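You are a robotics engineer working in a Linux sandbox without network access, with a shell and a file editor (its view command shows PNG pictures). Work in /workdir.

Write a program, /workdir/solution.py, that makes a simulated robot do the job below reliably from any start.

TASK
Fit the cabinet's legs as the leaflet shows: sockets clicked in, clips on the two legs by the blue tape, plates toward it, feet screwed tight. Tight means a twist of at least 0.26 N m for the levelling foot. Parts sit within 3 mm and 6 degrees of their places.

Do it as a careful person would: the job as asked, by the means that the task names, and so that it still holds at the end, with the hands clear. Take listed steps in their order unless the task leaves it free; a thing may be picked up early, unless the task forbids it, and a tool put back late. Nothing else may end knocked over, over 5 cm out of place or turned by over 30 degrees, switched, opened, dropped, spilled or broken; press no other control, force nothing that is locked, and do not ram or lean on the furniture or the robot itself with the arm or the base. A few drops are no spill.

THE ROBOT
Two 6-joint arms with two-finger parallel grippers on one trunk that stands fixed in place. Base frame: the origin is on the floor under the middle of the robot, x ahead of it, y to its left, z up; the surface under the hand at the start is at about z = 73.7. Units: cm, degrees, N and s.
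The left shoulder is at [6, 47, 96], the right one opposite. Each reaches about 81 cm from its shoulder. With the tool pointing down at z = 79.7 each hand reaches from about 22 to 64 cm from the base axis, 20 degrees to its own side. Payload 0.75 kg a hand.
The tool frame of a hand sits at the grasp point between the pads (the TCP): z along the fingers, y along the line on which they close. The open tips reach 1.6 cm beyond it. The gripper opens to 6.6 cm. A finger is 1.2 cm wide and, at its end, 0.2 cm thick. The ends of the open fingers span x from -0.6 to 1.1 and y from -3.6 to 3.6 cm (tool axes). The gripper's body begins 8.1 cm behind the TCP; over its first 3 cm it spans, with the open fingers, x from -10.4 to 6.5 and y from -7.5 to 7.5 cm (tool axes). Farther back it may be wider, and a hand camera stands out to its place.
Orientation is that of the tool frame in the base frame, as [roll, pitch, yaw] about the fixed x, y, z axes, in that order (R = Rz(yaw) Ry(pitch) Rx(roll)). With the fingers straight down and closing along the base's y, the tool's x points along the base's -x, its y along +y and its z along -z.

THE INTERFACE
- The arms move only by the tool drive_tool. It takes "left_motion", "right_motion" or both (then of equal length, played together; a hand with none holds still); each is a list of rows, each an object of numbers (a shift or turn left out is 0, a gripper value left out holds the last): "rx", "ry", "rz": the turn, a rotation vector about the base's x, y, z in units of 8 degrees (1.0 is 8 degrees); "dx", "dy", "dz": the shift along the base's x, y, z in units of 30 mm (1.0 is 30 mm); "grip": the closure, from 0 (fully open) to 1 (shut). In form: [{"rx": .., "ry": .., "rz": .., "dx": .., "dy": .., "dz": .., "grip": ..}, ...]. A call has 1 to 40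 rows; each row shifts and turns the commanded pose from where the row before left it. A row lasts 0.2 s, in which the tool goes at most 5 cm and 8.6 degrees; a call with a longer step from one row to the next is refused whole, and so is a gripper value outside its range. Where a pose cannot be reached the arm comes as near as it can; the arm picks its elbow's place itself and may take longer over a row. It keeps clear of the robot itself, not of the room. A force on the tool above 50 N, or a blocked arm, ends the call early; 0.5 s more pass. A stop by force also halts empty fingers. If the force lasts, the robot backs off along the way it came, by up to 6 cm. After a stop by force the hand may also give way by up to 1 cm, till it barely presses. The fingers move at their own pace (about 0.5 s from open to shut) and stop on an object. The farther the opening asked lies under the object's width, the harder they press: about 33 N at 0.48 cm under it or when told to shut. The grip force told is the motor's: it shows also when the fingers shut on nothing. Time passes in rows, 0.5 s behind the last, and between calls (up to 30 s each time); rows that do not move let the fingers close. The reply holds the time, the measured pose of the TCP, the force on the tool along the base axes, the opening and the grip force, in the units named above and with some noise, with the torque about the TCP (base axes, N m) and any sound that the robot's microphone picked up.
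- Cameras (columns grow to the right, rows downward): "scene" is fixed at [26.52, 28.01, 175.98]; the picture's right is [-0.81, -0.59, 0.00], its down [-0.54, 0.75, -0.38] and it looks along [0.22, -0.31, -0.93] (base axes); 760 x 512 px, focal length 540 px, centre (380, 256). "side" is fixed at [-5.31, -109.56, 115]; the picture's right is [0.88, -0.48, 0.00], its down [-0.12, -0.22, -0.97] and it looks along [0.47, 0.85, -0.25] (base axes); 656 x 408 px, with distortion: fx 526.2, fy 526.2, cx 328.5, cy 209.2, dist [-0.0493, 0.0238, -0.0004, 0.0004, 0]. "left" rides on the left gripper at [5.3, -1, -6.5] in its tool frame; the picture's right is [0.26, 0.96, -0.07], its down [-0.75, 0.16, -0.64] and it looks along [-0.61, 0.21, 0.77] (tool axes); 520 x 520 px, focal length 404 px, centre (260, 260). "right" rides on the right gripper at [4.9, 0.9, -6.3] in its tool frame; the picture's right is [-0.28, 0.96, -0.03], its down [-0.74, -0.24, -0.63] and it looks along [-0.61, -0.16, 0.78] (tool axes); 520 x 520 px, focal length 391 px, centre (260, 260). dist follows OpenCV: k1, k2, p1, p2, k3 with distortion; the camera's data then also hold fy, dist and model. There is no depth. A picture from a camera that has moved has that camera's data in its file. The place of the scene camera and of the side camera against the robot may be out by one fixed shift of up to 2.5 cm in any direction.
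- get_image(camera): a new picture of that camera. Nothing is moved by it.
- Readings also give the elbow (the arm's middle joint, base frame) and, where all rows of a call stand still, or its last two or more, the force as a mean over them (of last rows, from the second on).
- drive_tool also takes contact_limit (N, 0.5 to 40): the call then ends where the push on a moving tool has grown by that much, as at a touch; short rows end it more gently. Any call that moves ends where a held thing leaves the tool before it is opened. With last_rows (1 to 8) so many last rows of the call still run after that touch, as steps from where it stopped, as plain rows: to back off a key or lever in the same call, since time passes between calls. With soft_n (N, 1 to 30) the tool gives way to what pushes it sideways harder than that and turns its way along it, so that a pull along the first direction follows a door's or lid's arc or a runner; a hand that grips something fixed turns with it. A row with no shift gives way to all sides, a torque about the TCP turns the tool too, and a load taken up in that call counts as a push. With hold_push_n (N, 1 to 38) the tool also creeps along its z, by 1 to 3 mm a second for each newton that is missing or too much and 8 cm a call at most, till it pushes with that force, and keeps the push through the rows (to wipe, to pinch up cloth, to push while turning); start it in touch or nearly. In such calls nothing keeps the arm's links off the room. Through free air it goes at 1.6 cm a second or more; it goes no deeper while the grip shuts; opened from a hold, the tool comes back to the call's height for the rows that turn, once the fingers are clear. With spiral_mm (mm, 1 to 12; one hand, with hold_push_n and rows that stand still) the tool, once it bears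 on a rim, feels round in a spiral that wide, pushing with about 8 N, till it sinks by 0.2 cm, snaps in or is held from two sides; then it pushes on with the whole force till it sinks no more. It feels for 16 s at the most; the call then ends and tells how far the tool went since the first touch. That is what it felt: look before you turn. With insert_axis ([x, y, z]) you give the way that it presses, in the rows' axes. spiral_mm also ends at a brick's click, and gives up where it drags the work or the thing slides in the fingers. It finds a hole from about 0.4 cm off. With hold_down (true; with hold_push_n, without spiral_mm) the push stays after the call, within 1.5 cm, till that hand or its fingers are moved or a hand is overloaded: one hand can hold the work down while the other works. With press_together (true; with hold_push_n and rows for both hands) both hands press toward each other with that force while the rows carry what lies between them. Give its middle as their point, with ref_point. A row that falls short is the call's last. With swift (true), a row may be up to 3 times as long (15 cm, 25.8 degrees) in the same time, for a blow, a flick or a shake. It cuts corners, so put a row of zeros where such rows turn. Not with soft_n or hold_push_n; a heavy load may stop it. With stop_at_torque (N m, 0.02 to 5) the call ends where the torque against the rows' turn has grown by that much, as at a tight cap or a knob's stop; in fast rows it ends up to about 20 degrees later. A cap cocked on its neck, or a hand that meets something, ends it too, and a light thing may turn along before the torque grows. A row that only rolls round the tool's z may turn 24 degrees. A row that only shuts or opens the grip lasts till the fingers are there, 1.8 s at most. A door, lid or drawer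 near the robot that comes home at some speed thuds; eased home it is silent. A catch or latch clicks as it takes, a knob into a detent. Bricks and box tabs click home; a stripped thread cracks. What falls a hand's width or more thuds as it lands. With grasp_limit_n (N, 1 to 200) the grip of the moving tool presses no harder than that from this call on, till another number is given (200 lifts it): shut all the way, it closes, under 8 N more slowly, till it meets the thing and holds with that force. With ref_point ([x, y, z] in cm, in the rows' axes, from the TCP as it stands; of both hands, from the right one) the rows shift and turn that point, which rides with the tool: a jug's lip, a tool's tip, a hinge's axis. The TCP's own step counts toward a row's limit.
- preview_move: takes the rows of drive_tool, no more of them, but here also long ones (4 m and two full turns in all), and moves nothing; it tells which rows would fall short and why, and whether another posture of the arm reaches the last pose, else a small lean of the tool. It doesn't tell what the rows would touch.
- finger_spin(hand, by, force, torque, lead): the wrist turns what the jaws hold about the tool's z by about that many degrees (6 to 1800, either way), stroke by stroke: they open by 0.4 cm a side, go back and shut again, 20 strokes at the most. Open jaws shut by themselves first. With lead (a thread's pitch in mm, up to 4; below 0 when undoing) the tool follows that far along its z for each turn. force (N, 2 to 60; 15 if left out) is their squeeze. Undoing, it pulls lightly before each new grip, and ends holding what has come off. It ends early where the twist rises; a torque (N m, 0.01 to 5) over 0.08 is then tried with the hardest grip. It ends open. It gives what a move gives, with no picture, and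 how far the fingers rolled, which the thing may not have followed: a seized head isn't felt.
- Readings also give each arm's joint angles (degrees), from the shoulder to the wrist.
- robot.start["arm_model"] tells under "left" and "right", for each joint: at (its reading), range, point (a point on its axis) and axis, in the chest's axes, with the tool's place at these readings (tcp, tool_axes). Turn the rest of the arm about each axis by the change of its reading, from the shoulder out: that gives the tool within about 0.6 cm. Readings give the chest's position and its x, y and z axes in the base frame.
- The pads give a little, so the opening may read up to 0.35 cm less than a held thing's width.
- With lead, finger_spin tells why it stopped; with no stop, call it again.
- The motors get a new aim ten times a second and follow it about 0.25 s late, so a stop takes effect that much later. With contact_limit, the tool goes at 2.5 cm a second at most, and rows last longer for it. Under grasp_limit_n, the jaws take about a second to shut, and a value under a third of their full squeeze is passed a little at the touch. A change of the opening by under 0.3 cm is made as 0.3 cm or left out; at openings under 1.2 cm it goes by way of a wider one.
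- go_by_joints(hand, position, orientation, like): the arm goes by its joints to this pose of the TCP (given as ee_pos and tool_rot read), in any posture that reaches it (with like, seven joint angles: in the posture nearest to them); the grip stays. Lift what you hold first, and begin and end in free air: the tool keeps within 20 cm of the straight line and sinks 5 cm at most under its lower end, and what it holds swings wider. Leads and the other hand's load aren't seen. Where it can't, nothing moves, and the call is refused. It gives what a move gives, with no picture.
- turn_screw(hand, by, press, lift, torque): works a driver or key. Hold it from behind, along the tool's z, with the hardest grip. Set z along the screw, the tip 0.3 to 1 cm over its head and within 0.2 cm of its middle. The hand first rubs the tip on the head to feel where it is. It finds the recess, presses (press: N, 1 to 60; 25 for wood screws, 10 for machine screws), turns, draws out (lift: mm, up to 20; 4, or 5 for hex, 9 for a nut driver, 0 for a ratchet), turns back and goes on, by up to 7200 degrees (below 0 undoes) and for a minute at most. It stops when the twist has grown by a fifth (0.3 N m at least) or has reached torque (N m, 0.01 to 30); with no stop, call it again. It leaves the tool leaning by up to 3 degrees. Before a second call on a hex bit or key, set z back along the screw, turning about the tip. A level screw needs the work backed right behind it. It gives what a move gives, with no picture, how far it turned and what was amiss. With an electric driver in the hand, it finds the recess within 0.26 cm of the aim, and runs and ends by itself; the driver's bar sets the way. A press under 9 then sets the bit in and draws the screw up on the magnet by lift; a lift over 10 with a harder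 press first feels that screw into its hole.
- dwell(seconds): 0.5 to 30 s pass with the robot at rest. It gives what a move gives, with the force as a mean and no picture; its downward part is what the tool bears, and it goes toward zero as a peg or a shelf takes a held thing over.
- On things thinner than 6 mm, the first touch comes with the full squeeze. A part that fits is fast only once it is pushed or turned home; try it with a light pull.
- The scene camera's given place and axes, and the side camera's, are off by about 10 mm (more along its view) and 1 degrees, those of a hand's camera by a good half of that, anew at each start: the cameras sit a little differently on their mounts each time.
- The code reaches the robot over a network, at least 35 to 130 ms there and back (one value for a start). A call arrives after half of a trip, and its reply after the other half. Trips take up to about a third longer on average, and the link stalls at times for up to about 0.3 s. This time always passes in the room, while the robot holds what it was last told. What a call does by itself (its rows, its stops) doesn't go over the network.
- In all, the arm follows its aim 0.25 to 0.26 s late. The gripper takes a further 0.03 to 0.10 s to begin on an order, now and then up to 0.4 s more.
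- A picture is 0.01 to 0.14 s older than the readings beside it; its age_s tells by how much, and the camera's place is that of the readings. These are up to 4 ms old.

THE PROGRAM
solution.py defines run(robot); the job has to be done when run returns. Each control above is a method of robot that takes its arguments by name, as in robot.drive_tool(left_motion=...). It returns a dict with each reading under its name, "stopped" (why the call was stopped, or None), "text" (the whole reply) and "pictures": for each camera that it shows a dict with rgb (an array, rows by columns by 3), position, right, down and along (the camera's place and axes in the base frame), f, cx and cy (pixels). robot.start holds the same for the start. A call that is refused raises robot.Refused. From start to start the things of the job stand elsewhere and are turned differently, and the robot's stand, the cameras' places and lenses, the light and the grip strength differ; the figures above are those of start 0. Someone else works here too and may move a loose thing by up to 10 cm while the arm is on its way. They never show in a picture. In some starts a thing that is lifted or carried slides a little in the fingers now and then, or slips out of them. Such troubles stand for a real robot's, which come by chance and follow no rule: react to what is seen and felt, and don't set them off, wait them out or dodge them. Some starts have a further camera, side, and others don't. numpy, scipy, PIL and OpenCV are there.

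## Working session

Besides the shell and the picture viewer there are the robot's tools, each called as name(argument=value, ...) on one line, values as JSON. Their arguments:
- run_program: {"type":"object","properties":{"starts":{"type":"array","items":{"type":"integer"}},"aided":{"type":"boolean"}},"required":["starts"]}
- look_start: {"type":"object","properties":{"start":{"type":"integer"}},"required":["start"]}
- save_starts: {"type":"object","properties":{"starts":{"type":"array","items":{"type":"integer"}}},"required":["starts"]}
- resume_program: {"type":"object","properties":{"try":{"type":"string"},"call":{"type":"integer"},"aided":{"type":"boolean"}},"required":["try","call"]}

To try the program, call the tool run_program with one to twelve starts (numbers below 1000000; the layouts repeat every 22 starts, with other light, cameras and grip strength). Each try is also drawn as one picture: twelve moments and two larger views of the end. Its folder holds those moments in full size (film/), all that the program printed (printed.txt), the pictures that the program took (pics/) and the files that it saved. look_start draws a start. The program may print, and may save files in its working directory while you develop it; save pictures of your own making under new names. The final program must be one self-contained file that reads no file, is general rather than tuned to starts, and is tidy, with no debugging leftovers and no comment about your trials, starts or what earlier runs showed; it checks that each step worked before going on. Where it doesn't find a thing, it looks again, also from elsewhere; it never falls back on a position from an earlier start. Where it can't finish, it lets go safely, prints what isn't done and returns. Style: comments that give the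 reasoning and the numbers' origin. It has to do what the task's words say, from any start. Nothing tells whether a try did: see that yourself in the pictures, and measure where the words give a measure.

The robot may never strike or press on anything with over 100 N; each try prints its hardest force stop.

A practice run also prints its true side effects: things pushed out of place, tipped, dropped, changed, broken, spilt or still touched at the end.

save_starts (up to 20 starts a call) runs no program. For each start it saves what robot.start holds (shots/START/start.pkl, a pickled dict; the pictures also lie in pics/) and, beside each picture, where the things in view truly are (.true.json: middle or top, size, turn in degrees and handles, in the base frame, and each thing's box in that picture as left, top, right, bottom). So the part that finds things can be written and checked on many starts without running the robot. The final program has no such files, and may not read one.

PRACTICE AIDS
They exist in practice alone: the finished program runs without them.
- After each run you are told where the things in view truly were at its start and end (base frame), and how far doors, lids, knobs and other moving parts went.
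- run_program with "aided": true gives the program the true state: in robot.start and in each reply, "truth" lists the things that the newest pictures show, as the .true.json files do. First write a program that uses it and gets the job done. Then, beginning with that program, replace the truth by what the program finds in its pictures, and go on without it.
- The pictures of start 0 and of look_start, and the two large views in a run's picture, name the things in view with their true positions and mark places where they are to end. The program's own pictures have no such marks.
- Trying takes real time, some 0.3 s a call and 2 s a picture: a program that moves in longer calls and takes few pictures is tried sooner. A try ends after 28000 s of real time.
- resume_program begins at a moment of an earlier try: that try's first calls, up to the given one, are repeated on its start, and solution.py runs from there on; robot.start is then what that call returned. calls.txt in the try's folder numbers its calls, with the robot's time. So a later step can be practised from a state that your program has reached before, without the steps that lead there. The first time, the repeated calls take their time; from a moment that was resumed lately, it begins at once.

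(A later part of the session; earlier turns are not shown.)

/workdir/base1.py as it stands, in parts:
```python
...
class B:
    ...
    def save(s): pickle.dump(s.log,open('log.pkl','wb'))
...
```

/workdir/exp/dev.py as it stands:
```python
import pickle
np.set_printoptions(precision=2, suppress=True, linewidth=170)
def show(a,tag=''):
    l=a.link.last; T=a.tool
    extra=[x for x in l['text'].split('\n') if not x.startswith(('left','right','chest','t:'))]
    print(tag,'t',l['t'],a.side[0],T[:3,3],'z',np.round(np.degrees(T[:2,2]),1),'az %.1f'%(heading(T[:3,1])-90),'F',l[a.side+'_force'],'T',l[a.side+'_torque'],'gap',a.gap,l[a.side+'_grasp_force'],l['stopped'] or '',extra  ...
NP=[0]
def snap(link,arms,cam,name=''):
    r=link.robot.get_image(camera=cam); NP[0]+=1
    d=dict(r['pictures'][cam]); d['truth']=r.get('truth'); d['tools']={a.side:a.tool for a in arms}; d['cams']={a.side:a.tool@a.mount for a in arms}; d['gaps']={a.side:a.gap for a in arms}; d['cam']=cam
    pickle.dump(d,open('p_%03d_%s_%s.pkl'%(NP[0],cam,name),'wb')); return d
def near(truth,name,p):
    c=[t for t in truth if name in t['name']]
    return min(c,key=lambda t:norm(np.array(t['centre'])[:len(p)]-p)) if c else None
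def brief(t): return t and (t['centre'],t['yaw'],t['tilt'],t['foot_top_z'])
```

View /workdir/runs/050_start507/film.png

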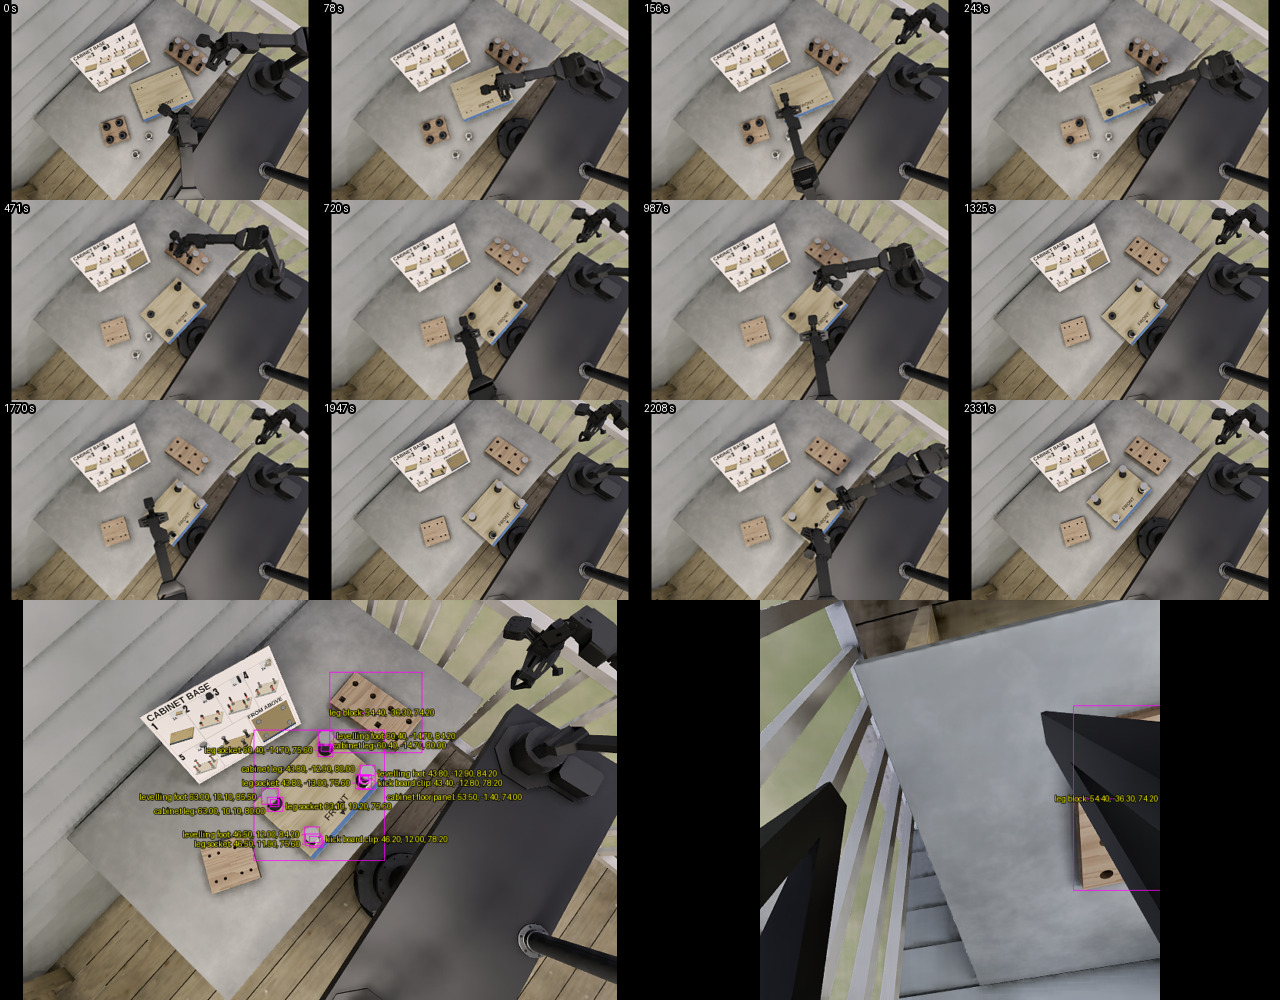

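```bash
cd /workdir && cat src/60_bench.py
```

```text
# ---------------------------------------------------------------------------
# The bench: what is where, and the looks that keep this true
# ---------------------------------------------------------------------------

KIT = {"socket": 4, "leg": 4, "clip": 2, "foot": 4}
# The least likeness in the scene picture, where clutter reaches 0.7 (0.4 for the clip's thin outline).
SURE = {"socket": 0.78, "leg": 0.72, "clip": 0.42, "foot": 0.8}
PANEL_DOUBT = (1.0, 1.0, 0.05, 0.2, 0.2, 3.0)
# Ahead of a shoulder and inward from it; a look takes in 8 cm before such a place, and 15 cm beyond and beside it.
SEARCH_PLACES = ((29, -4), (44, -4), (57, 0), (54, 20), (40, 20), (29, 20), (30, 42), (50, 42))


@functools.lru_cache
def hand_points(opening):
    """Points on the hand's underside: the fingers, the cross that its body forms, the camera."""
    half, points = opening / 2, []
    for share in np.linspace(0, 1, 12):
        width, thickness = 0.6 + 1.9 * share, min(0.3 + 4.8 * share, 4.2)
        finger = oblong(-width, width, half, half + thickness, 1.8 - 9.9 * share)
        points += [finger, finger * [1, -1, 1]]
    body = [oblong(-4, 4, -7.5, 7.5, -8.1), oblong(-10.4, 6.5, -2.5, 2.5, -8.1), oblong(4, 6.8, -2.3, 2.3, -5.4)]
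    return np.vstack(points + [along(face, 1.2)[0] for face in body])


class Bench:
    def __init__(self, robot):
        self.link = Link(robot)
        self.arms = [Arm(self.link, side) for side in ("left", "right")]
        self.shapes, self.panel, self.edge, self.scene_pose = None, None, None, None
        self.blocks, self.loose = {}, []
        self.fitted = {corner: {} for corner in CORNERS}  # by kind, with poses in the panel's frame
        self.done = set()  # (kind, corner) of those that were found to sit right
        self.setbacks = 0  # how many tries in a row have gone wrong

    @property
    def scale(self):
        return self.panel.shape.scale

    @property
    def table(self):
        return self.panel.place[2] - PANEL[2] * self.scale

    @property
    def standoff(self):
        """How much farther off to look, so that a new try doesn't get the picture that has just failed."""
        return 2.5 * (self.setbacks % 3)

    @property
    def boards(self):
        return [self.panel] + list(self.blocks.values())

    def stack(self, corner):
        return {kind: thing.at(self.panel.pose @ thing.pose) for kind, thing in self.fitted[corner].items()}

    def parts(self, but_near=None):
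        """All parts on the bench, or those that aren't at or under the given point."""
        parts = self.loose + [thing for corner in CORNERS for thing in self.stack(corner).values()]
        return [part for part in parts
                if but_near is None or norm((part.place - but_near)[:2]) > 2.5 or part.place[2] > but_near[2] + 4]

    def missing(self, kind):
        """How many parts of this kind aren't known to be on the bench or in a hand."""
        known = self.parts() + [arm.load for arm in self.arms if arm.load]
        return KIT[kind] - sum(part.kind == kind for part in known)

    def clutter(self):
        """What spoils the outline of a dark load by lying behind it."""
        return self.parts() + [Thing(self.shapes["print"], self.panel.pose)]

    def arm_for(self, corner):
        return self.arms["right" in corner]

    def nearer_arm(self, place):
        return min(self.arms, key=lambda arm: norm(arm.shoulder - place))

    def seat(self, kind, corner):
        """Where a part belongs, in the panel's frame."""
        height = {"socket": 0, "foot": self.shapes["socket"].height + self.shapes["leg"].height}
        return frame(np.array(CORNERS[corner]) * self.scale + UP * height.get(kind, self.shapes["socket"].height))

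    def board_at(self, place):
        return next((board for board in self.boards if board.outside(place) < 0), None)

    @staticmethod
    def propped(kind, tilt):
        return any(abs(tilt - other) < 8 for other in PROPPED.get(kind, ()))

    def can_rest(self, part):
        """A part that seems propped up has to touch the table, and reach to a board (as nearly as it is seen)."""
        points = np.vstack(part.bodies)
        spans = (self.board_at(points[points[:, 2].argmin()]) is None
                 and any(board.outside(points).min() < 0.7 for board in self.boards))
        return spans or not self.propped(part.kind, tilt_of(part.pose))

    def standing(self, kind, place, yaw, tilt=0):
        """A loose part with its middle over this place. Upright, it is in its block, or else on its stem."""
        board = None if self.propped(kind, tilt) else self.board_at(place)
        sunk = tilt == 0 and board is not None and board.kind == HOMES.get(kind)
        part = Thing(self.shapes[kind], frame(axes=rot_z(yaw) @ rot([tilt, 0, 0])), sunk)
        level = (board.place[2] if board else self.table) - np.vstack(part.bodies)[:, 2].min()
        return part.at(shifted(part.pose, [*(place[:2] - part.middle[:2]), level]))

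    def settled(self, part):
        """A part that was seen from afar, where its height hardly shows, brought to rest on what is under it."""
        if not part.fallen:
            return self.standing(part.kind, part.middle, yaw_of(part.pose))
        return self.standing(part.kind, part.middle, heading(part.pose[:3, 2]) + 90, tilt_of(part.pose))

    # Getting about

    def hazard(self, point):
        """How unwelcome it is to have a loose part here: if it drops, it may roll 11 cm, and so off the table.
        At the very edge, that counts as much as a hand that leans by 43 degrees."""
        return 0.03 * max(11 - carry(inv(self.edge), point)[0], 0) ** 2

    def room(self, pose, opening, at=None, load=None):
        """How far the hand and its load stay from everything, apart from what is at the point where they work."""
        hand = hand_points(min(opening, OPENING))
        points = carry(pose, np.vstack([hand] + ([body[::4] for body in load.bodies] if load else [])))
        body = carry(pose, hand[hand[:, 2] < -5])
        gaps = [other.clearance(points) for other in self.parts(but_near=at) if norm((other.pose - pose)[:2, 3]) < 22]
        for board in self.boards:
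            some = points if at is None or board.outside(at) > 0 else body
            gaps.append(np.maximum(board.outside(some), some[:, 2] - board.place[2]))
        return min(np.concatenate(gaps + [body[:, 2] - self.table]))

    def travel(self, arm, goal, grip=None):
        """Goes up, over everything near the way, and down to the goal, with the other arm out of the way."""
        for other in self.arms:
            if other is not arm and norm(other.tool[:3, 3] - self.rest(other)[:3, 3]) > 6:
                self.fly(other, self.rest(other))
        self.fly(arm, goal, grip)

    def fly(self, arm, goal, grip=None):
        here = arm.tool
        way = np.linspace(here[:2, 3], goal[:2, 3], 30)
        tops = [part.top[2] for part in self.parts() if norm(way - part.place[:2], axis=1).min() < 11]
        hang = norm(carry(arm.load.pose, -UP * arm.load.shape.stem)) if arm.load else 2.0
        level = max(tops + [TABLE_GUESS + 4]) + hang + 2.5
        if norm(way[-1] - way[0]) < 0.4:
            level = 0
        first, last = (arm.eased(raised(pose, max(level - pose[2, 3], 0))) for pose in (here, goal))
        # A load goes slowly, so that it wouldn't fly off the table if it slipped out.
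        arm.move(*arm.sweep(first, last), arm.eased(goal), pace=2.0 if arm.load else 4.3, grip=grip)

    @staticmethod
    def rest(arm):
        """Before its own shoulder, where it hides little of the table from the scene camera."""
        return frame(arm.shoulder + [18, np.sign(arm.shoulder[1]) * 7, 5], DOWN)

    def park(self):
        for arm in self.arms:
            if arm.command is None:
                arm.back_off()
            if norm(arm.tool[:3, 3] - self.rest(arm)[:3, 3]) > 3:
                self.fly(arm, self.rest(arm))

    # Looking

    def view(self, arm, margin=0.06):
        return View(self.link.picture(arm.side), arm.tool @ arm.mount, finger_bodies(arm.tool, arm.gap, margin))

    def look_at(self, arm, part, axes, distance=13.0):
        """A view of the whole part, with the tool's axes as given, from no nearer than the open hand has room."""
        for further in range(30):
            pose = arm.looking(axes, part.middle, distance + self.standoff + part.shape.height / 2 + further)
            axes = arm.eased(pose)[:3, :3]
            if pose[2, 3] > part.top[2] + 3.5 and arm.slack(pose) > 0.3 and self.room(pose, OPENING) > 1.2:
                break
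        self.travel(arm, pose, OPENING)
        return self.view(arm)

    def calibrate(self):
        self.park()
        picture = self.link.picture("scene")
        scene = View(picture, camera_pose(picture))
        rough, middle = panel_by_its_tape(scene), np.array([np.mean(WORK_AREA), 0, TABLE_GUESS])
        for arm in self.arms:
            if rough is None:
                self.travel(arm, arm.looking(leaning(arm.outward(middle), 0), middle, 55), OPENING)
                rough = panel_by_its_tape(self.view(arm, 0.7))
        if rough is None:
            raise Trouble("the panel isn't to be seen")
        calibration = Calibration(self.arms, *rough)
        calibration.misses(calibration.values)
        for arm in self.arms:
            sights = 0
            for look in LOOKS:
                self.travel(arm, look_pose(arm, calibration.panel, look), OPENING)
                view = self.view(arm, 0.7)
                radius, turn = (10, 9) if sights == 0 else (5, 6)
                fit = find_panel(view, calibration.panel, radius, turn, (4, 4, 3, 4, 4, 5))
                log("cal", arm.side, look, fit, to_six(inv(calibration.panel.pose) @ fit.pose))  #DEV
                if fit.support > 0.85 and fit.count > 45:
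                    calibration.add(arm, view, fit)
                    sights += 1
            if sights < 6:
                raise Trouble(f"the {arm.side} hand can't make out the panel")
        log("calibrated", calibration.values, calibration.misses(calibration.values)[41:].std())  #DEV
        if calibration.misses(calibration.values).std() > 3:
            raise Trouble("the looks at the panel disagree")
        self.panel = calibration.panel
        self.shapes = make_shapes(self.scale)
        # With the panel known, the scene camera's own error shows.
        guesses = [self.panel.at(spun(raised(self.panel.pose, height), turn))
                   for height in (-3, 0, 3) for turn in (-2, 0, 2)]
        pose = (peaks(scene, guesses, grid(8, 0.3), 2.0, scene.mask([]), 1) or [self.panel.pose])[0]
        fit = Fit(scene, self.panel.at(pose), (3, 3, 3, 1, 1, 1), (6, 4, 3, 2, 2))
        self.scene_pose = self.panel.pose @ inv(fit.pose) @ scene.pose

    def note_panel(self, pose):
        pose = upright([*pose[:2, 3], self.panel.place[2]], yaw_of(pose))
        for part in self.loose:
            if self.panel.outside(part.place) < 0:
                part.pose = pose @ inv(self.panel.pose) @ part.pose
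        self.panel = self.panel.at(pose)

    def survey(self):
        """Finds the panel, the blocks and all loose parts anew, in the scene picture."""
        self.park()
        view = View(self.link.picture("scene"), self.scene_pose)
        known = [part for part in self.loose if part.kind == "socket"]
        # Those that were put on the panel are kept, as a pale one hardly shows there from so far.
        self.loose = [part for part in self.loose if self.panel.outside(part.middle) < 0]
        fit = Fit(view, self.panel, PANEL_DOUBT, (4, 3, 2), self.parts())
        rough = panel_by_its_tape(view) if fit.support < 0.8 else None
        if rough:
            self.note_panel(rough[0])
            fit = Fit(view, self.panel, PANEL_DOUBT, (8, 5, 3, 2), self.parts())
        if fit.support < 0.6:
            raise Trouble("the panel isn't to be seen")
        self.note_panel(fit.pose)
        if self.edge is None:
            self.edge = table_edge(view, self.table, self.panel)
        found = []
        for kind in ("socket", "clip", "leg", "foot"):  # a socket's hole is like a leg, a clip like a foot
            level = self.table + (BOARDS[HOMES[kind]][2] * self.scale if kind in HOMES else 0)
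            guess = Thing(self.shapes[kind], frame([np.mean(WORK_AREA), 0, level]))
            most = len(found) + self.missing(kind)
            for mark, fit in spot(view, guess, 66, 12) if len(found) < most else []:
                new = self.unknown(view, fit.thing, self.parts()) and not near_any(fit.thing, found)
                if mark > SURE[kind] and new and len(found) < most:
                    found.append(fit.thing)
        for name in set(HOMES.values()):
            unseen = Thing(self.shapes[name], frame(UP * (self.table + BOARDS[name][2] * self.scale)))
            inside = [part for part in found if HOMES.get(part.kind) == name and self.panel.outside(part.place) > 0]
            block = find_block(view, self.blocks.pop(name, unseen), inside, found)
            if block:
                self.blocks[name] = block
        for thing in found:
            pixel, yaw = view.project(thing.top)[None], yaw_of(thing.pose)
            part = self.standing(thing.kind, thing.place, yaw)
            if part.sunk:
                yaw = yaw_of(self.blocks[HOMES[thing.kind]].pose)
            elif part.kind == "socket" and known:
                yaw += quarter_turns(part, min(known, key=lambda other: norm(other.place - part.place)))
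            self.loose.append(self.standing(thing.kind, view.on_level(pixel, part.top[2])[0], yaw))
        log("survey", self.edge[0, 3], yaw_of(self.edge), *self.boards, *self.loose)  #DEV

    def sight(self, view, guess, radius, least):
        """The guessed part within about radius, however it rests, if it has this share of a sure likeness; or None."""
        others, close = [part for part in self.parts() if part is not guess], radius < 2
        # In its block, it can't have fallen.
        tilts = [] if close and guess.sunk else RESTS[guess.kind] + PROPPED.get(guess.kind, ())
        guesses = [guess] + [self.standing(guess.kind, guess.middle, 0, tilt)
                             for tilt in tilts if abs(tilt - tilt_of(guess.pose)) > 14]
        doubt = LEVEL_DOUBT if close and not guess.fallen else FALLEN_DOUBT
        fits = [fit for thing in guesses for mark, fit in spot(view, thing, radius, 1 if close else 8, others, doubt)
                if mark + fit.closeness > least * SURE[guess.kind] + 0.55 and self.can_rest(fit.thing)
                and (close or self.unknown(view, fit.thing, others))]
        best = min(fits, key=lambda fit: norm(fit.thing.middle - guess.middle) - 60 * fit.closeness, default=None)
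        log("  sight", *[x for fit in fits for x in (fit, fit.closeness, int(tilt_of(fit.pose)))])  #DEV
        return best and best.thing

    def unknown(self, view, thing, others):
        """Whether a thing that was spotted is on the table, and isn't one of the others."""
        behind = view.read(view.mask(bodies_of(others)), view.project(thing.middle if thing.fallen else thing.top))
        return carry(inv(self.edge), thing.place)[0] > -2 and not behind and not near_any(thing, others)

    def search(self, kind, near=None):
        """Looks for a part that the scene picture doesn't show, with each hand over its side of the table."""
        places = [arm.shoulder + [ahead, -np.sign(arm.shoulder[1]) * inward, 0]
                  for arm in self.arms for ahead, inward in SEARCH_PLACES]
        if near is not None:
            places = [near] + sorted(places, key=lambda place: norm((place - near)[:2]))
        for place in places:
            arm, part = self.nearer_arm(place), self.standing(kind, place, 0)
            for distance, radius in ((32.0, 15.0), (18.0, 1.9)):  # a second look confirms the first
                view = self.look_at(arm, part, leaning(arm.outward(part.place), 0), distance)
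                part = self.sight(view, part, radius, 0.85)
                log("  search", place, part)  #DEV
                if part is None:
                    break
                part = self.settled(part)
            else:
                self.loose.append(part)
                return part
        raise Trouble(f"no loose {kind} is to be seen")

    def see_panel(self, view, others=()):
        """The panel's pose just as this view has it, so with the view's own small errors."""
        others = self.parts() + list(others)
        pose = self.with_sockets(view, Fit(view, self.panel, PANEL_DOUBT, (14, 8, 5, 3, 3), others), others, 0)
        if pose is None:
            pose = self.with_sockets(view, find_panel(view, self.panel, 3, 6, PANEL_DOUBT, others), others, 50)
        if pose is None:
            raise Trouble("the panel isn't where it was")
        self.note_panel(pose)
        return pose

    def with_sockets(self, view, fit, others, least):
        """Refines a fit of the panel by the sockets on it; from near by, they tell more than its edge.

        Gives None if the picture speaks against it, or confirms fewer than the least number of points."""
        pose, weight, pull = fit.pose, fit.weight + np.diag(1 / np.square(PANEL_DOUBT)), np.zeros(6)
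        fits = [fit]
        for corner, stack in self.fitted.items():
            if "socket" in stack:
                socket = stack["socket"].at(pose @ stack["socket"].pose)
                rest = [other for other in others if other.kind != "socket" or norm(other.place - socket.place) > 4]
                fit = max((Fit(view, socket, PANEL_DOUBT, reaches, rest, about=pose)
                           for reaches in ((14, 8, 5, 3, 3), (30, 20, 12, 6, 3, 3))), key=lambda fit: fit.closeness)
                if fit.support > 0.75 or ("socket", corner) in self.done:  # one that isn't done may stand high
                    fits.append(fit)
                if fit.support > 0.75:
                    weight = weight + fit.weight
                    pull += fit.weight @ to_six(inv(pose) @ fit.pose @ inv(stack["socket"].pose))
        pose = pose @ from_six(np.linalg.solve(weight, pull))
        log("  panel", *[f for f in fits if f.count], to_six(inv(self.panel.pose) @ pose), self.panel.at(pose))  #DEV
        if fits[0].support > 0.8 and fits[0].count > 60:  # so much of the panel itself is proof enough
            fits = fits[:1]
        confirmed = sum(fit.support * fit.count for fit in fits)
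        count = sum(fit.count for fit in fits if fit.count >= 12)
        # Things that stand beside an edge may spoil it; so less is asked where the panel is expected anyway.
        expected = norm((pose - self.panel.pose)[:3, 3]) < 0.5 and abs(yaw_of(inv(self.panel.pose) @ pose)) < 1.2
        return pose if confirmed >= max((0.45 if expected and least else 0.7) * count, least) else None

    def look_with_load(self, arm, tool, target):
        """Goes near the tool pose, to where the load doesn't hide the target, and sees the load and the panel.

        A dark load shows well only with the bare panel behind it."""
        view, best = View(self.link.robot.start["pictures"][arm.side], tool), (-np.inf, None)
        bodies = bodies_of(self.clutter())
        ahead = unit(np.cross(tool[:3, 1], UP))
        least = min(self.room(raised(tool, 2.0), arm.gap, target, arm.load) - 0.2, 1.5)
        for forward, sideways, height in itertools.product((-6, -3, 0, 3), (-8, -5.5, -3, 0, 3, 5.5, 8), (3, 6, 9)):
            pose = shifted(tool, ahead * forward + tool[:3, 1] * sideways + UP * (height + self.standoff))
            load = arm.load.at(pose @ arm.load.pose)
            view.pose = pose @ arm.mount
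            hidden = view.mask(finger_bodies(pose, arm.gap, 0.1) + load.bodies, 6)
            worth = -view.read(hidden, view.project(target + disc(2.4, 0))).mean()
            if load.shape.tint == DARK:
                pixels = view.project(carry(load.pose, disc(2.0, -load.shape.stem)))
                off_panel = self.panel.outside(view.on_level(pixels, self.panel.place[2])) > 0
                worth -= 2 * np.mean(off_panel | view.read(view.mask(bodies), pixels))
            worth -= 0.03 * norm([forward, sideways, height]) + max(1 - arm.slack(pose), 0)
            worth -= 0.04 * self.hazard(load.place)
            if worth > best[0]:  # the way on from there is straight
                room = min(self.room(between(pose, raised(tool, 2.0), share), arm.gap, target, arm.load)
                           for share in (0, 0.3, 0.6))
                best = max(best, (worth - 3 * max(least - room, 0), pose), key=lambda pair: pair[0])
        self.travel(arm, best[1])
        self.check_load(arm)
        view = self.view(arm)
        self.see_load(arm, view)
        return view, self.see_panel(view)

    @staticmethod
    def check_load(arm):
        if arm.empty:
            raise Trouble(f"the {arm.load.kind} slipped out of the fingers")

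    def see_load(self, arm, view):
        """Finds how the part lies in the fingers, where it may have slid or swung."""
        load = arm.load.at(arm.tool @ arm.load.pose)
        up, across = load.pose[:3, 2], arm.tool[:3, 1]
        ahead = unit(np.cross(across, up))
        grip = frame(carry(load.pose, UP * GRIPS[load.kind][0] * self.scale), np.c_[ahead, np.cross(up, ahead), up])
        turns = FLUTE_TURNS if load.kind in ("foot", "clip") else [0]
        others = self.clutter() if load.shape.tint == DARK else []
        load.sunk = load.kind == "leg"  # its tenon is left out until the body is found

        def best_fit(poses):
            return max((Fit(view, load.at(spun(pose, turn)), (0.3, 0.15, 0.3, 1.5, 4.0, 4.0), (12, 8, 5, 3, 3),
                            others, pose @ inv(load.pose) @ grip) for pose in poses for turn in turns),
                       key=lambda fit: fit.closeness)

        fit = best_fit([load.pose])
        if fit.support < 0.85:
            swung = [load.at(grip @ frame(axes=rot_y(angle)) @ inv(grip) @ load.pose) for angle in range(-24, 25, 4)]
            pads, hidden = np.array([ahead, up, across]), view.mask(view.cover)
            poses = [pose for guess in swung for pose in peaks(view, [guess], grid(1.5, 0.1) @ pads, 3.5, hidden, 1)]
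            # That search is misled where the hand's shadow makes a pale part dark; fits that begin near it aren't.
            moved = best_fit(poses + [shifted(load.pose, slide) for slide in grid(0.8, 0.35) @ pads])
            moved = max(moved, best_fit([moved.pose]), key=lambda fit: fit.closeness)
            if moved.closeness > fit.closeness + 0.08:
                fit = moved
        if load.kind == "leg":
            load.sunk = False
            fit = best_fit([spun(fit.pose, tenon_turn(view, fit.thing, others))])
        log("  load", fit, to_six(inv(grip) @ fit.pose @ inv(load.pose) @ grip), fit.thing)  #DEV
        if fit.support < 0.6:
            raise Unseen(f"the {load.kind} can't be made out in the fingers")
        arm.load = load.at(inv(arm.tool) @ fit.pose)
        view.cover += fit.thing.bodies
```

```bash
cd /workdir && grep -n "get_image" runs/050_start507/calls.txt | awk '{print $1,$2,$3,$4,$5,$6}' | tail -60 | tr '\n' ';'; echo; ls runs/050_start507/pics | grep png | tail -60 | tr '\n' ' '; cat /tmp/t22.py; cat replay.py
```

```text
742:742 1279.2 s get_image  ;758:758 1310.3 s get_image  ;768:768 1325.4 s get_image  ;770:770 1333.4 s get_image  ;781:781 1347.5 s get_image  ;801:801 1372.6 s get_image  ;803:803 1375.6 s get_image  ;805:805 1403.2 s get_image  ;807:807 1431.7 s get_image  ;809:809 1461.4 s get_image  ;811:811 1492.6 s get_image  ;813:813 1523.3 s get_image  ;815:815 1554.7 s get_image  ;817:817 1583.0 s get_image  ;819:819 1585.3 s get_image  ;836:836 1613.6 s get_image  ;845:845 1631.1 s get_image  ;855:855 1644.9 s get_image  ;857:857 1648.9 s get_image  ;859:859 1652.2 s get_image  ;861:861 1655.9 s get_image  ;863:863 1659.2 s get_image  ;865:865 1663.3 s get_image  ;867:867 1666.8 s get_image  ;878:878 1681.7 s get_image  ;880:880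 1687.5 s get_image  ;882:882 1690.8 s get_image  ;892:892 1706.3 s get_image  ;908:908 1727.3 s get_image  ;925:925 1749.7 s get_image  ;940:940 1770.5 s get_image  ;950:950 1783.1 s get_image  ;952:952 1787.4 s get_image  ;967:967 1808.5 s get_image  ;981:981 1828.8 s get_image  ;995:995 1848.7 s get_image  ;1006:1006 1862.8 s get_image  ;1008:1008 1867.1 s get_image  ;1023:1023 1888.9 s get_image  ;1040:1040 1912.4 s get_image  ;1055:1055 1933.7 s get_image  ;1065:1065 1946.6 s get_image  ;1067:1067 1950.7 s get_image  ;1069:1069 1953.2 s get_image  ;1071:1071 1956.1 s get_image  ;1073:1073 1959.0 s get_image  ;1084:1084 1988.3 s get_image  ;1086:1086 1992.4 s get_image  ;1088:1088 1994.7 s get_image  ;1091:1091 2001.0 s get_image  ;1099:1099 2020.0 s get_image  ;1110:1110 2038.7 s get_image  ;1119:1119 2053.5 s get_image  ;1200:1200 2239.2 s get_image  ;1202:1202 2242.6 s get_image  ;1204:1204 2247.2 s get_image  ;1216:1216 2292.1 s get_image  ;1218:1218 2296.3 s get_image  ;1234:1234 2319.3 s get_image  ;1237:1237 2327.2 s get_image  ;
339_right.png 348_right.png 363_right.png 365_right.png 380_right.png 392_left.png 401_left.png 418_left.png 421_right.png 432_right.png 442_left.png 452_left.png 468_left.png 470_left.png 481_left.png 504_left.png 506_left.png 514_left.png 525_right.png 535_right.png 558_right.png 560_right.png 573_right.png 667_right.png 669_right.png 679_right.png 764_right.png 767_right.png 779_right.png 789_left.png 801_left.png 818_left.png 828_scene.png 830_left.png 841_left.png 861_scene.png 863_left.png 865_left.png 867_left.png 870_left.png 872_left.png 874_left.png 877_left.png 879_left.png 881_left.png 898_left.png 907_left.png 918_left.png 920_left.png 922_left.png 924_left.png 926_left.png 928_left.png 930_left.png 941_scene.png 943_left.png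 945_left.png 955_left.png 971_left.png 988_left.png import sys; sys.path.insert(0,'/workdir')
from replay import *
r=Rep('047_start475',475); j=r.j; j.calibrate(); j.survey(); j.home=j.panel.pose; print(to_six(j.home),j.scale,len(j.loose),j.blocks.keys())
j.loose=[]
for k,c in PLAN[:-2]: j.fitted[c][k]=Thing(j.shapes[k],j.seat(k,c)); j.done.add((k,c))
r.seek(812); j.survey(); print(to_six(j.panel.pose),[(p.kind,p.place) for p in j.loose])
s=dict(j.link.robot.start); s.pop('truth',0); s['pictures']={k:dict(p,rgb=np.shape(p['rgb'])) for k,p in s['pictures'].items()}
pickle.dump(dict(start=s,scale=j.scale,scene_pose=j.scene_pose,done=j.done,home=j.home,edge=j.edge,arms=[(a.zero,a.base,a.mount,a.trim) for a in j.arms],things=[(t.kind,t.pose,t.sunk) for t in j.boards+j.parts()]),open(r.D+'/s_0.pkl','wb'))
"""rebuild(run,start): calibrates a Job offline from the pictures of a try of the final build"""
from dev import *
import types,json,re
from PIL import Image
class Rep:
    def __init__(s,run,st):
        s.D=glob.glob(f'/workdir/runs/{run}*')[0]; s.files=sorted(glob.glob(s.D+'/pics/*.png'),key=lambda f:int(re.search(r'pics/(\d+)',f)[1]))
        s.files=[f for f in s.files if '/000_' not in f]
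        s.j=j=Job(types.SimpleNamespace(start=pickle.load(open(f'/workdir/shots/{st}/start.pkl','rb')))); j.link.last=dict(j.link.last)
        j.park=lambda:None; j.travel=lambda *a:None; j.link.picture=s.picture; s.i=0
    def seek(s,n): s.i=[int(re.search(r'pics/(\d+)',f)[1]) for f in s.files].index(n)
    def picture(s,cam):
        f=s.files[s.i]; s.i+=1; assert cam in f,(cam,f)
        p=json.load(open(f[:-4]+'.json')); p['rgb']=np.array(Image.open(f).convert('RGB'))
        for a in s.j.arms:
            if a.side==cam:
                T=camera_pose(p)@inv(a.bracket); q=a.joints(a.base@T)+a.zero
                s.j.link.last.update({cam+'_joint angles':np.insert(q,2,0),cam+'_ee_pos':T[:3,3],cam+'_tool_rot':Rotation.from_matrix(T[:3,:3]).as_euler('xyz',degrees=True)})
        return p
```

```bash
cd /workdir && python3 - <<'E'
from PIL import Image, ImageDraw
D='runs/050_start507/pics/'
n=['801_left','818_left','830_left','841_left','863_left','879_left','881_left','898_left','907_left','918_left','920_left','922_left']
im=Image.new('RGB',(4*400,3*400))
for i,k in enumerate(n):
    p=Image.open(D+k+'.png').convert('RGB').resize((400,400)); ImageDraw.Draw(p).text((5,5),k,fill='yellow'); im.paste(p,(i%4*400,i//4*400))
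im.save('/tmp/m507.png')
E
sed -n '742,836p' runs/050_start507/calls.txt | cut -c1-90 | tr '\n' ';'
```

```text
742 1279.2 s get_image;743 1281.7 s drive_tool;744 1282.5 s drive_tool;745 1284.1 s drive_tool;746 1285.2 s drive_tool;747 1289.0 s drive_tool;748 1290.2 s drive_tool;749 1294.0 s drive_tool;750 1295.1 s drive_tool;751 1298.9 s drive_tool;752 1299.9 s drive_tool;753 1303.8 s drive_tool;754 1304.8 s drive_tool;755 1305.9 s drive_tool;756 1307.9 s drive_tool;757 1310.2 s drive_tool;758 1310.3 s get_image;759 1311.4 s drive_tool;760 1313.0 s drive_tool;761 1313.9 s go_by_joints;762 1314.9 s drive_tool;763 1316.1 s drive_tool;764 1317.8 s drive_tool;765 1318.6 s go_by_joints;766 1324.0 s drive_tool;767 1325.3 s drive_tool;768 1325.4 s get_image;769 1333.3 s drive_tool;770 1333.4 s get_image;771 1335.5 s drive_tool;772 1336.4 s drive_tool;773 1337.7 s drive_tool;774 1338.6 s drive_tool;775 1340.4 s drive_tool;776 1341.4 s drive_tool;777 1342.5 s drive_tool;778 1343.7 s drive_tool;779 1345.5 s drive_tool;780 1347.3 s drive_tool;781 1347.5 s get_image;782 1349.1 s drive_tool;783 1350.3 s drive_tool;784 1351.2 s drive_tool;785 1353.4 s drive_tool;786 1354.4 s drive_tool;787 1355.2 s drive_tool;788 1356.1 s drive_tool;789 1356.9 s drive_tool;790 1358.3 s drive_tool;791 1359.8 s drive_tool;792 1360.8 s drive_tool;793 1361.8 s drive_tool;794 1363.5 s drive_tool;795 1364.3 s go_by_joints;796 1365.4 s drive_tool;797 1366.4 s drive_tool;798 1368.0 s drive_tool;799 1368.9 s go_by_joints;800 1372.5 s drive_tool;801 1372.6 s get_image;802 1375.4 s drive_tool;803 1375.6 s get_image;804 1403.1 s drive_tool;805 1403.2 s get_image;806 1431.6 s drive_tool;807 1431.7 s get_image;808 1461.3 s drive_tool;809 1461.4 s get_image;810 1492.5 s drive_tool;811 1492.6 s get_image;812 1523.2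 s drive_tool;813 1523.3 s get_image;814 1554.5 s drive_tool;815 1554.7 s get_image;816 1582.8 s drive_tool;817 1583.0 s get_image;818 1585.2 s drive_tool;819 1585.3 s get_image;820 1587.3 s drive_tool;821 1588.5 s drive_tool;822 1590.7 s drive_tool;823 1591.5 s drive_tool;824 1592.8 s drive_tool;825 1593.8 s drive_tool;826 1595.8 s drive_tool;827 1602.3 s drive_tool;828 1603.7 s drive_tool;829 1604.5 s drive_tool;830 1606.2 s drive_tool;831 1607.2 s drive_tool;832 1608.2 s drive_tool;833 1609.5 s drive_tool;834 1611.3 s drive_tool;835 1613.5 s drive_tool;836 1613.6 s get_image;
```

View /tmp/m507.png

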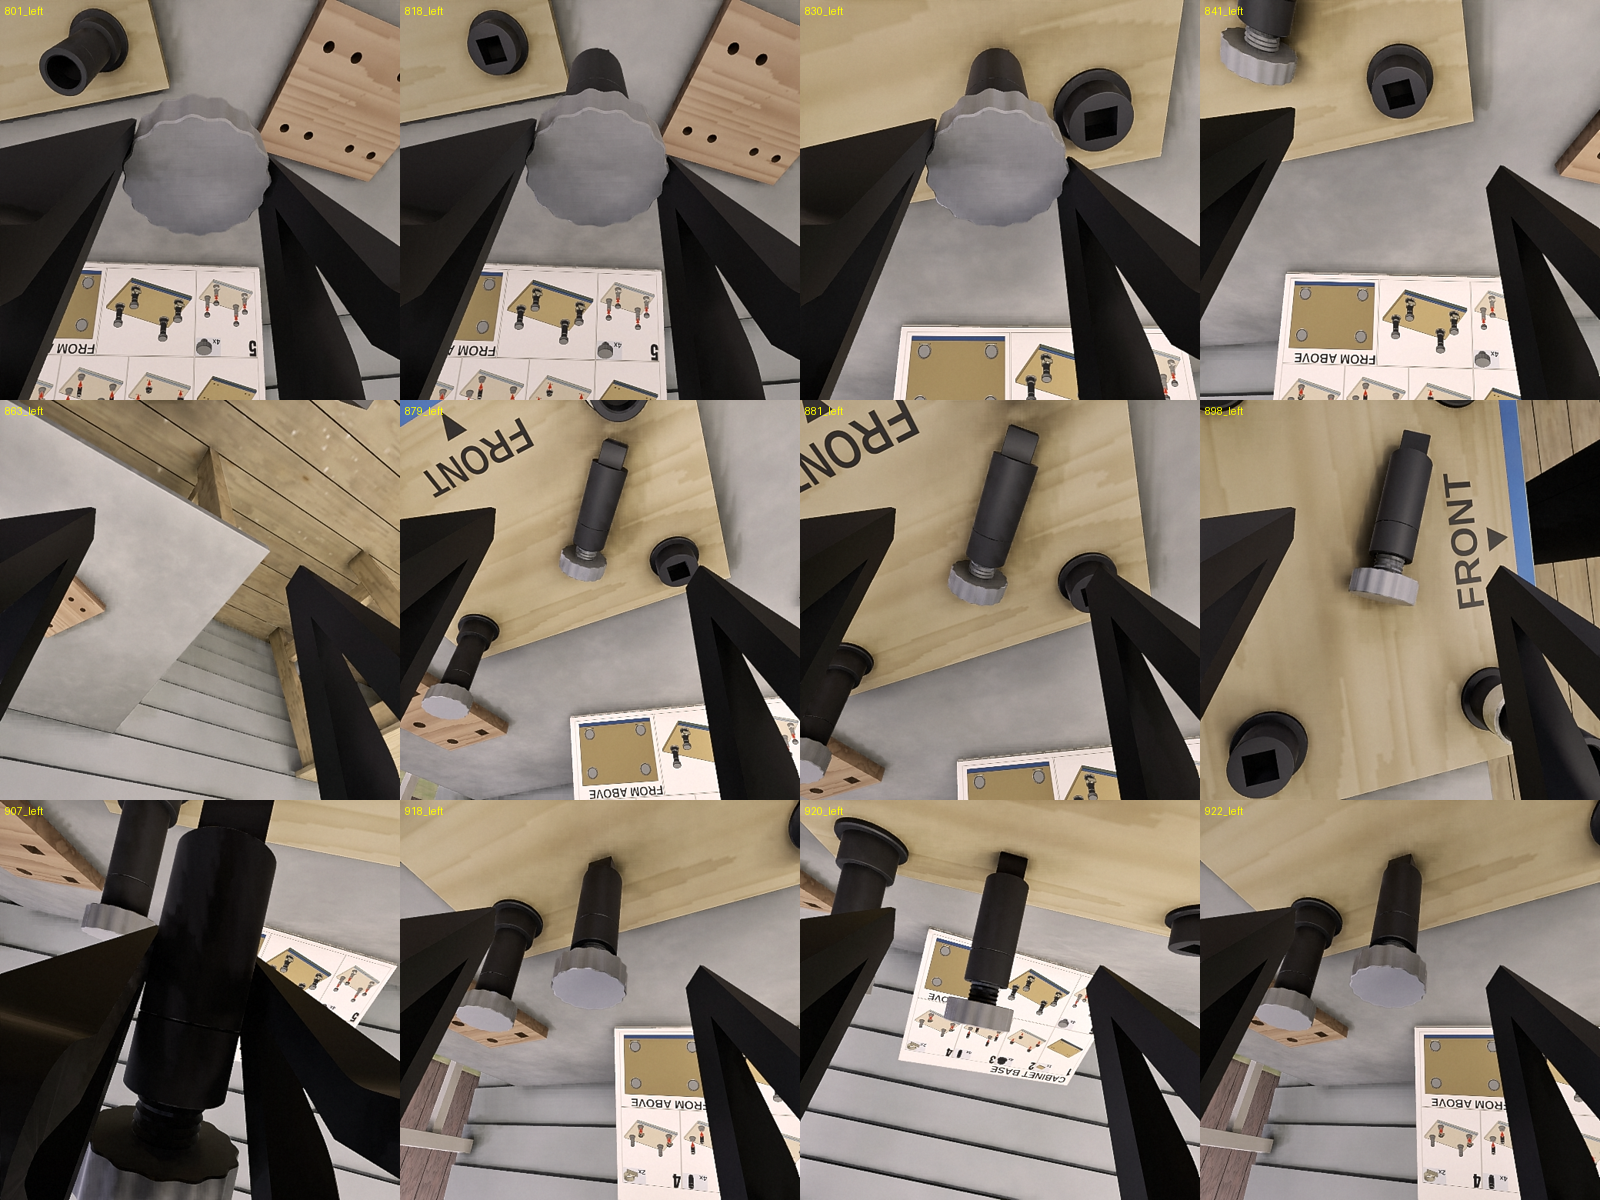

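save_starts(starts=[507,511,510])

```text
shots/507: start.pkl, pics/000_scene.true.json, pics/000_right.true.json, pics/000_left.true.json, pics/000_side.true.json
shots/511: start.pkl, pics/000_scene.true.json, pics/000_right.true.json, pics/000_left.true.json, pics/000_side.true.json
shots/510: start.pkl, pics/000_scene.true.json, pics/000_right.true.json, pics/000_left.true.json, pics/000_side.true.json
```

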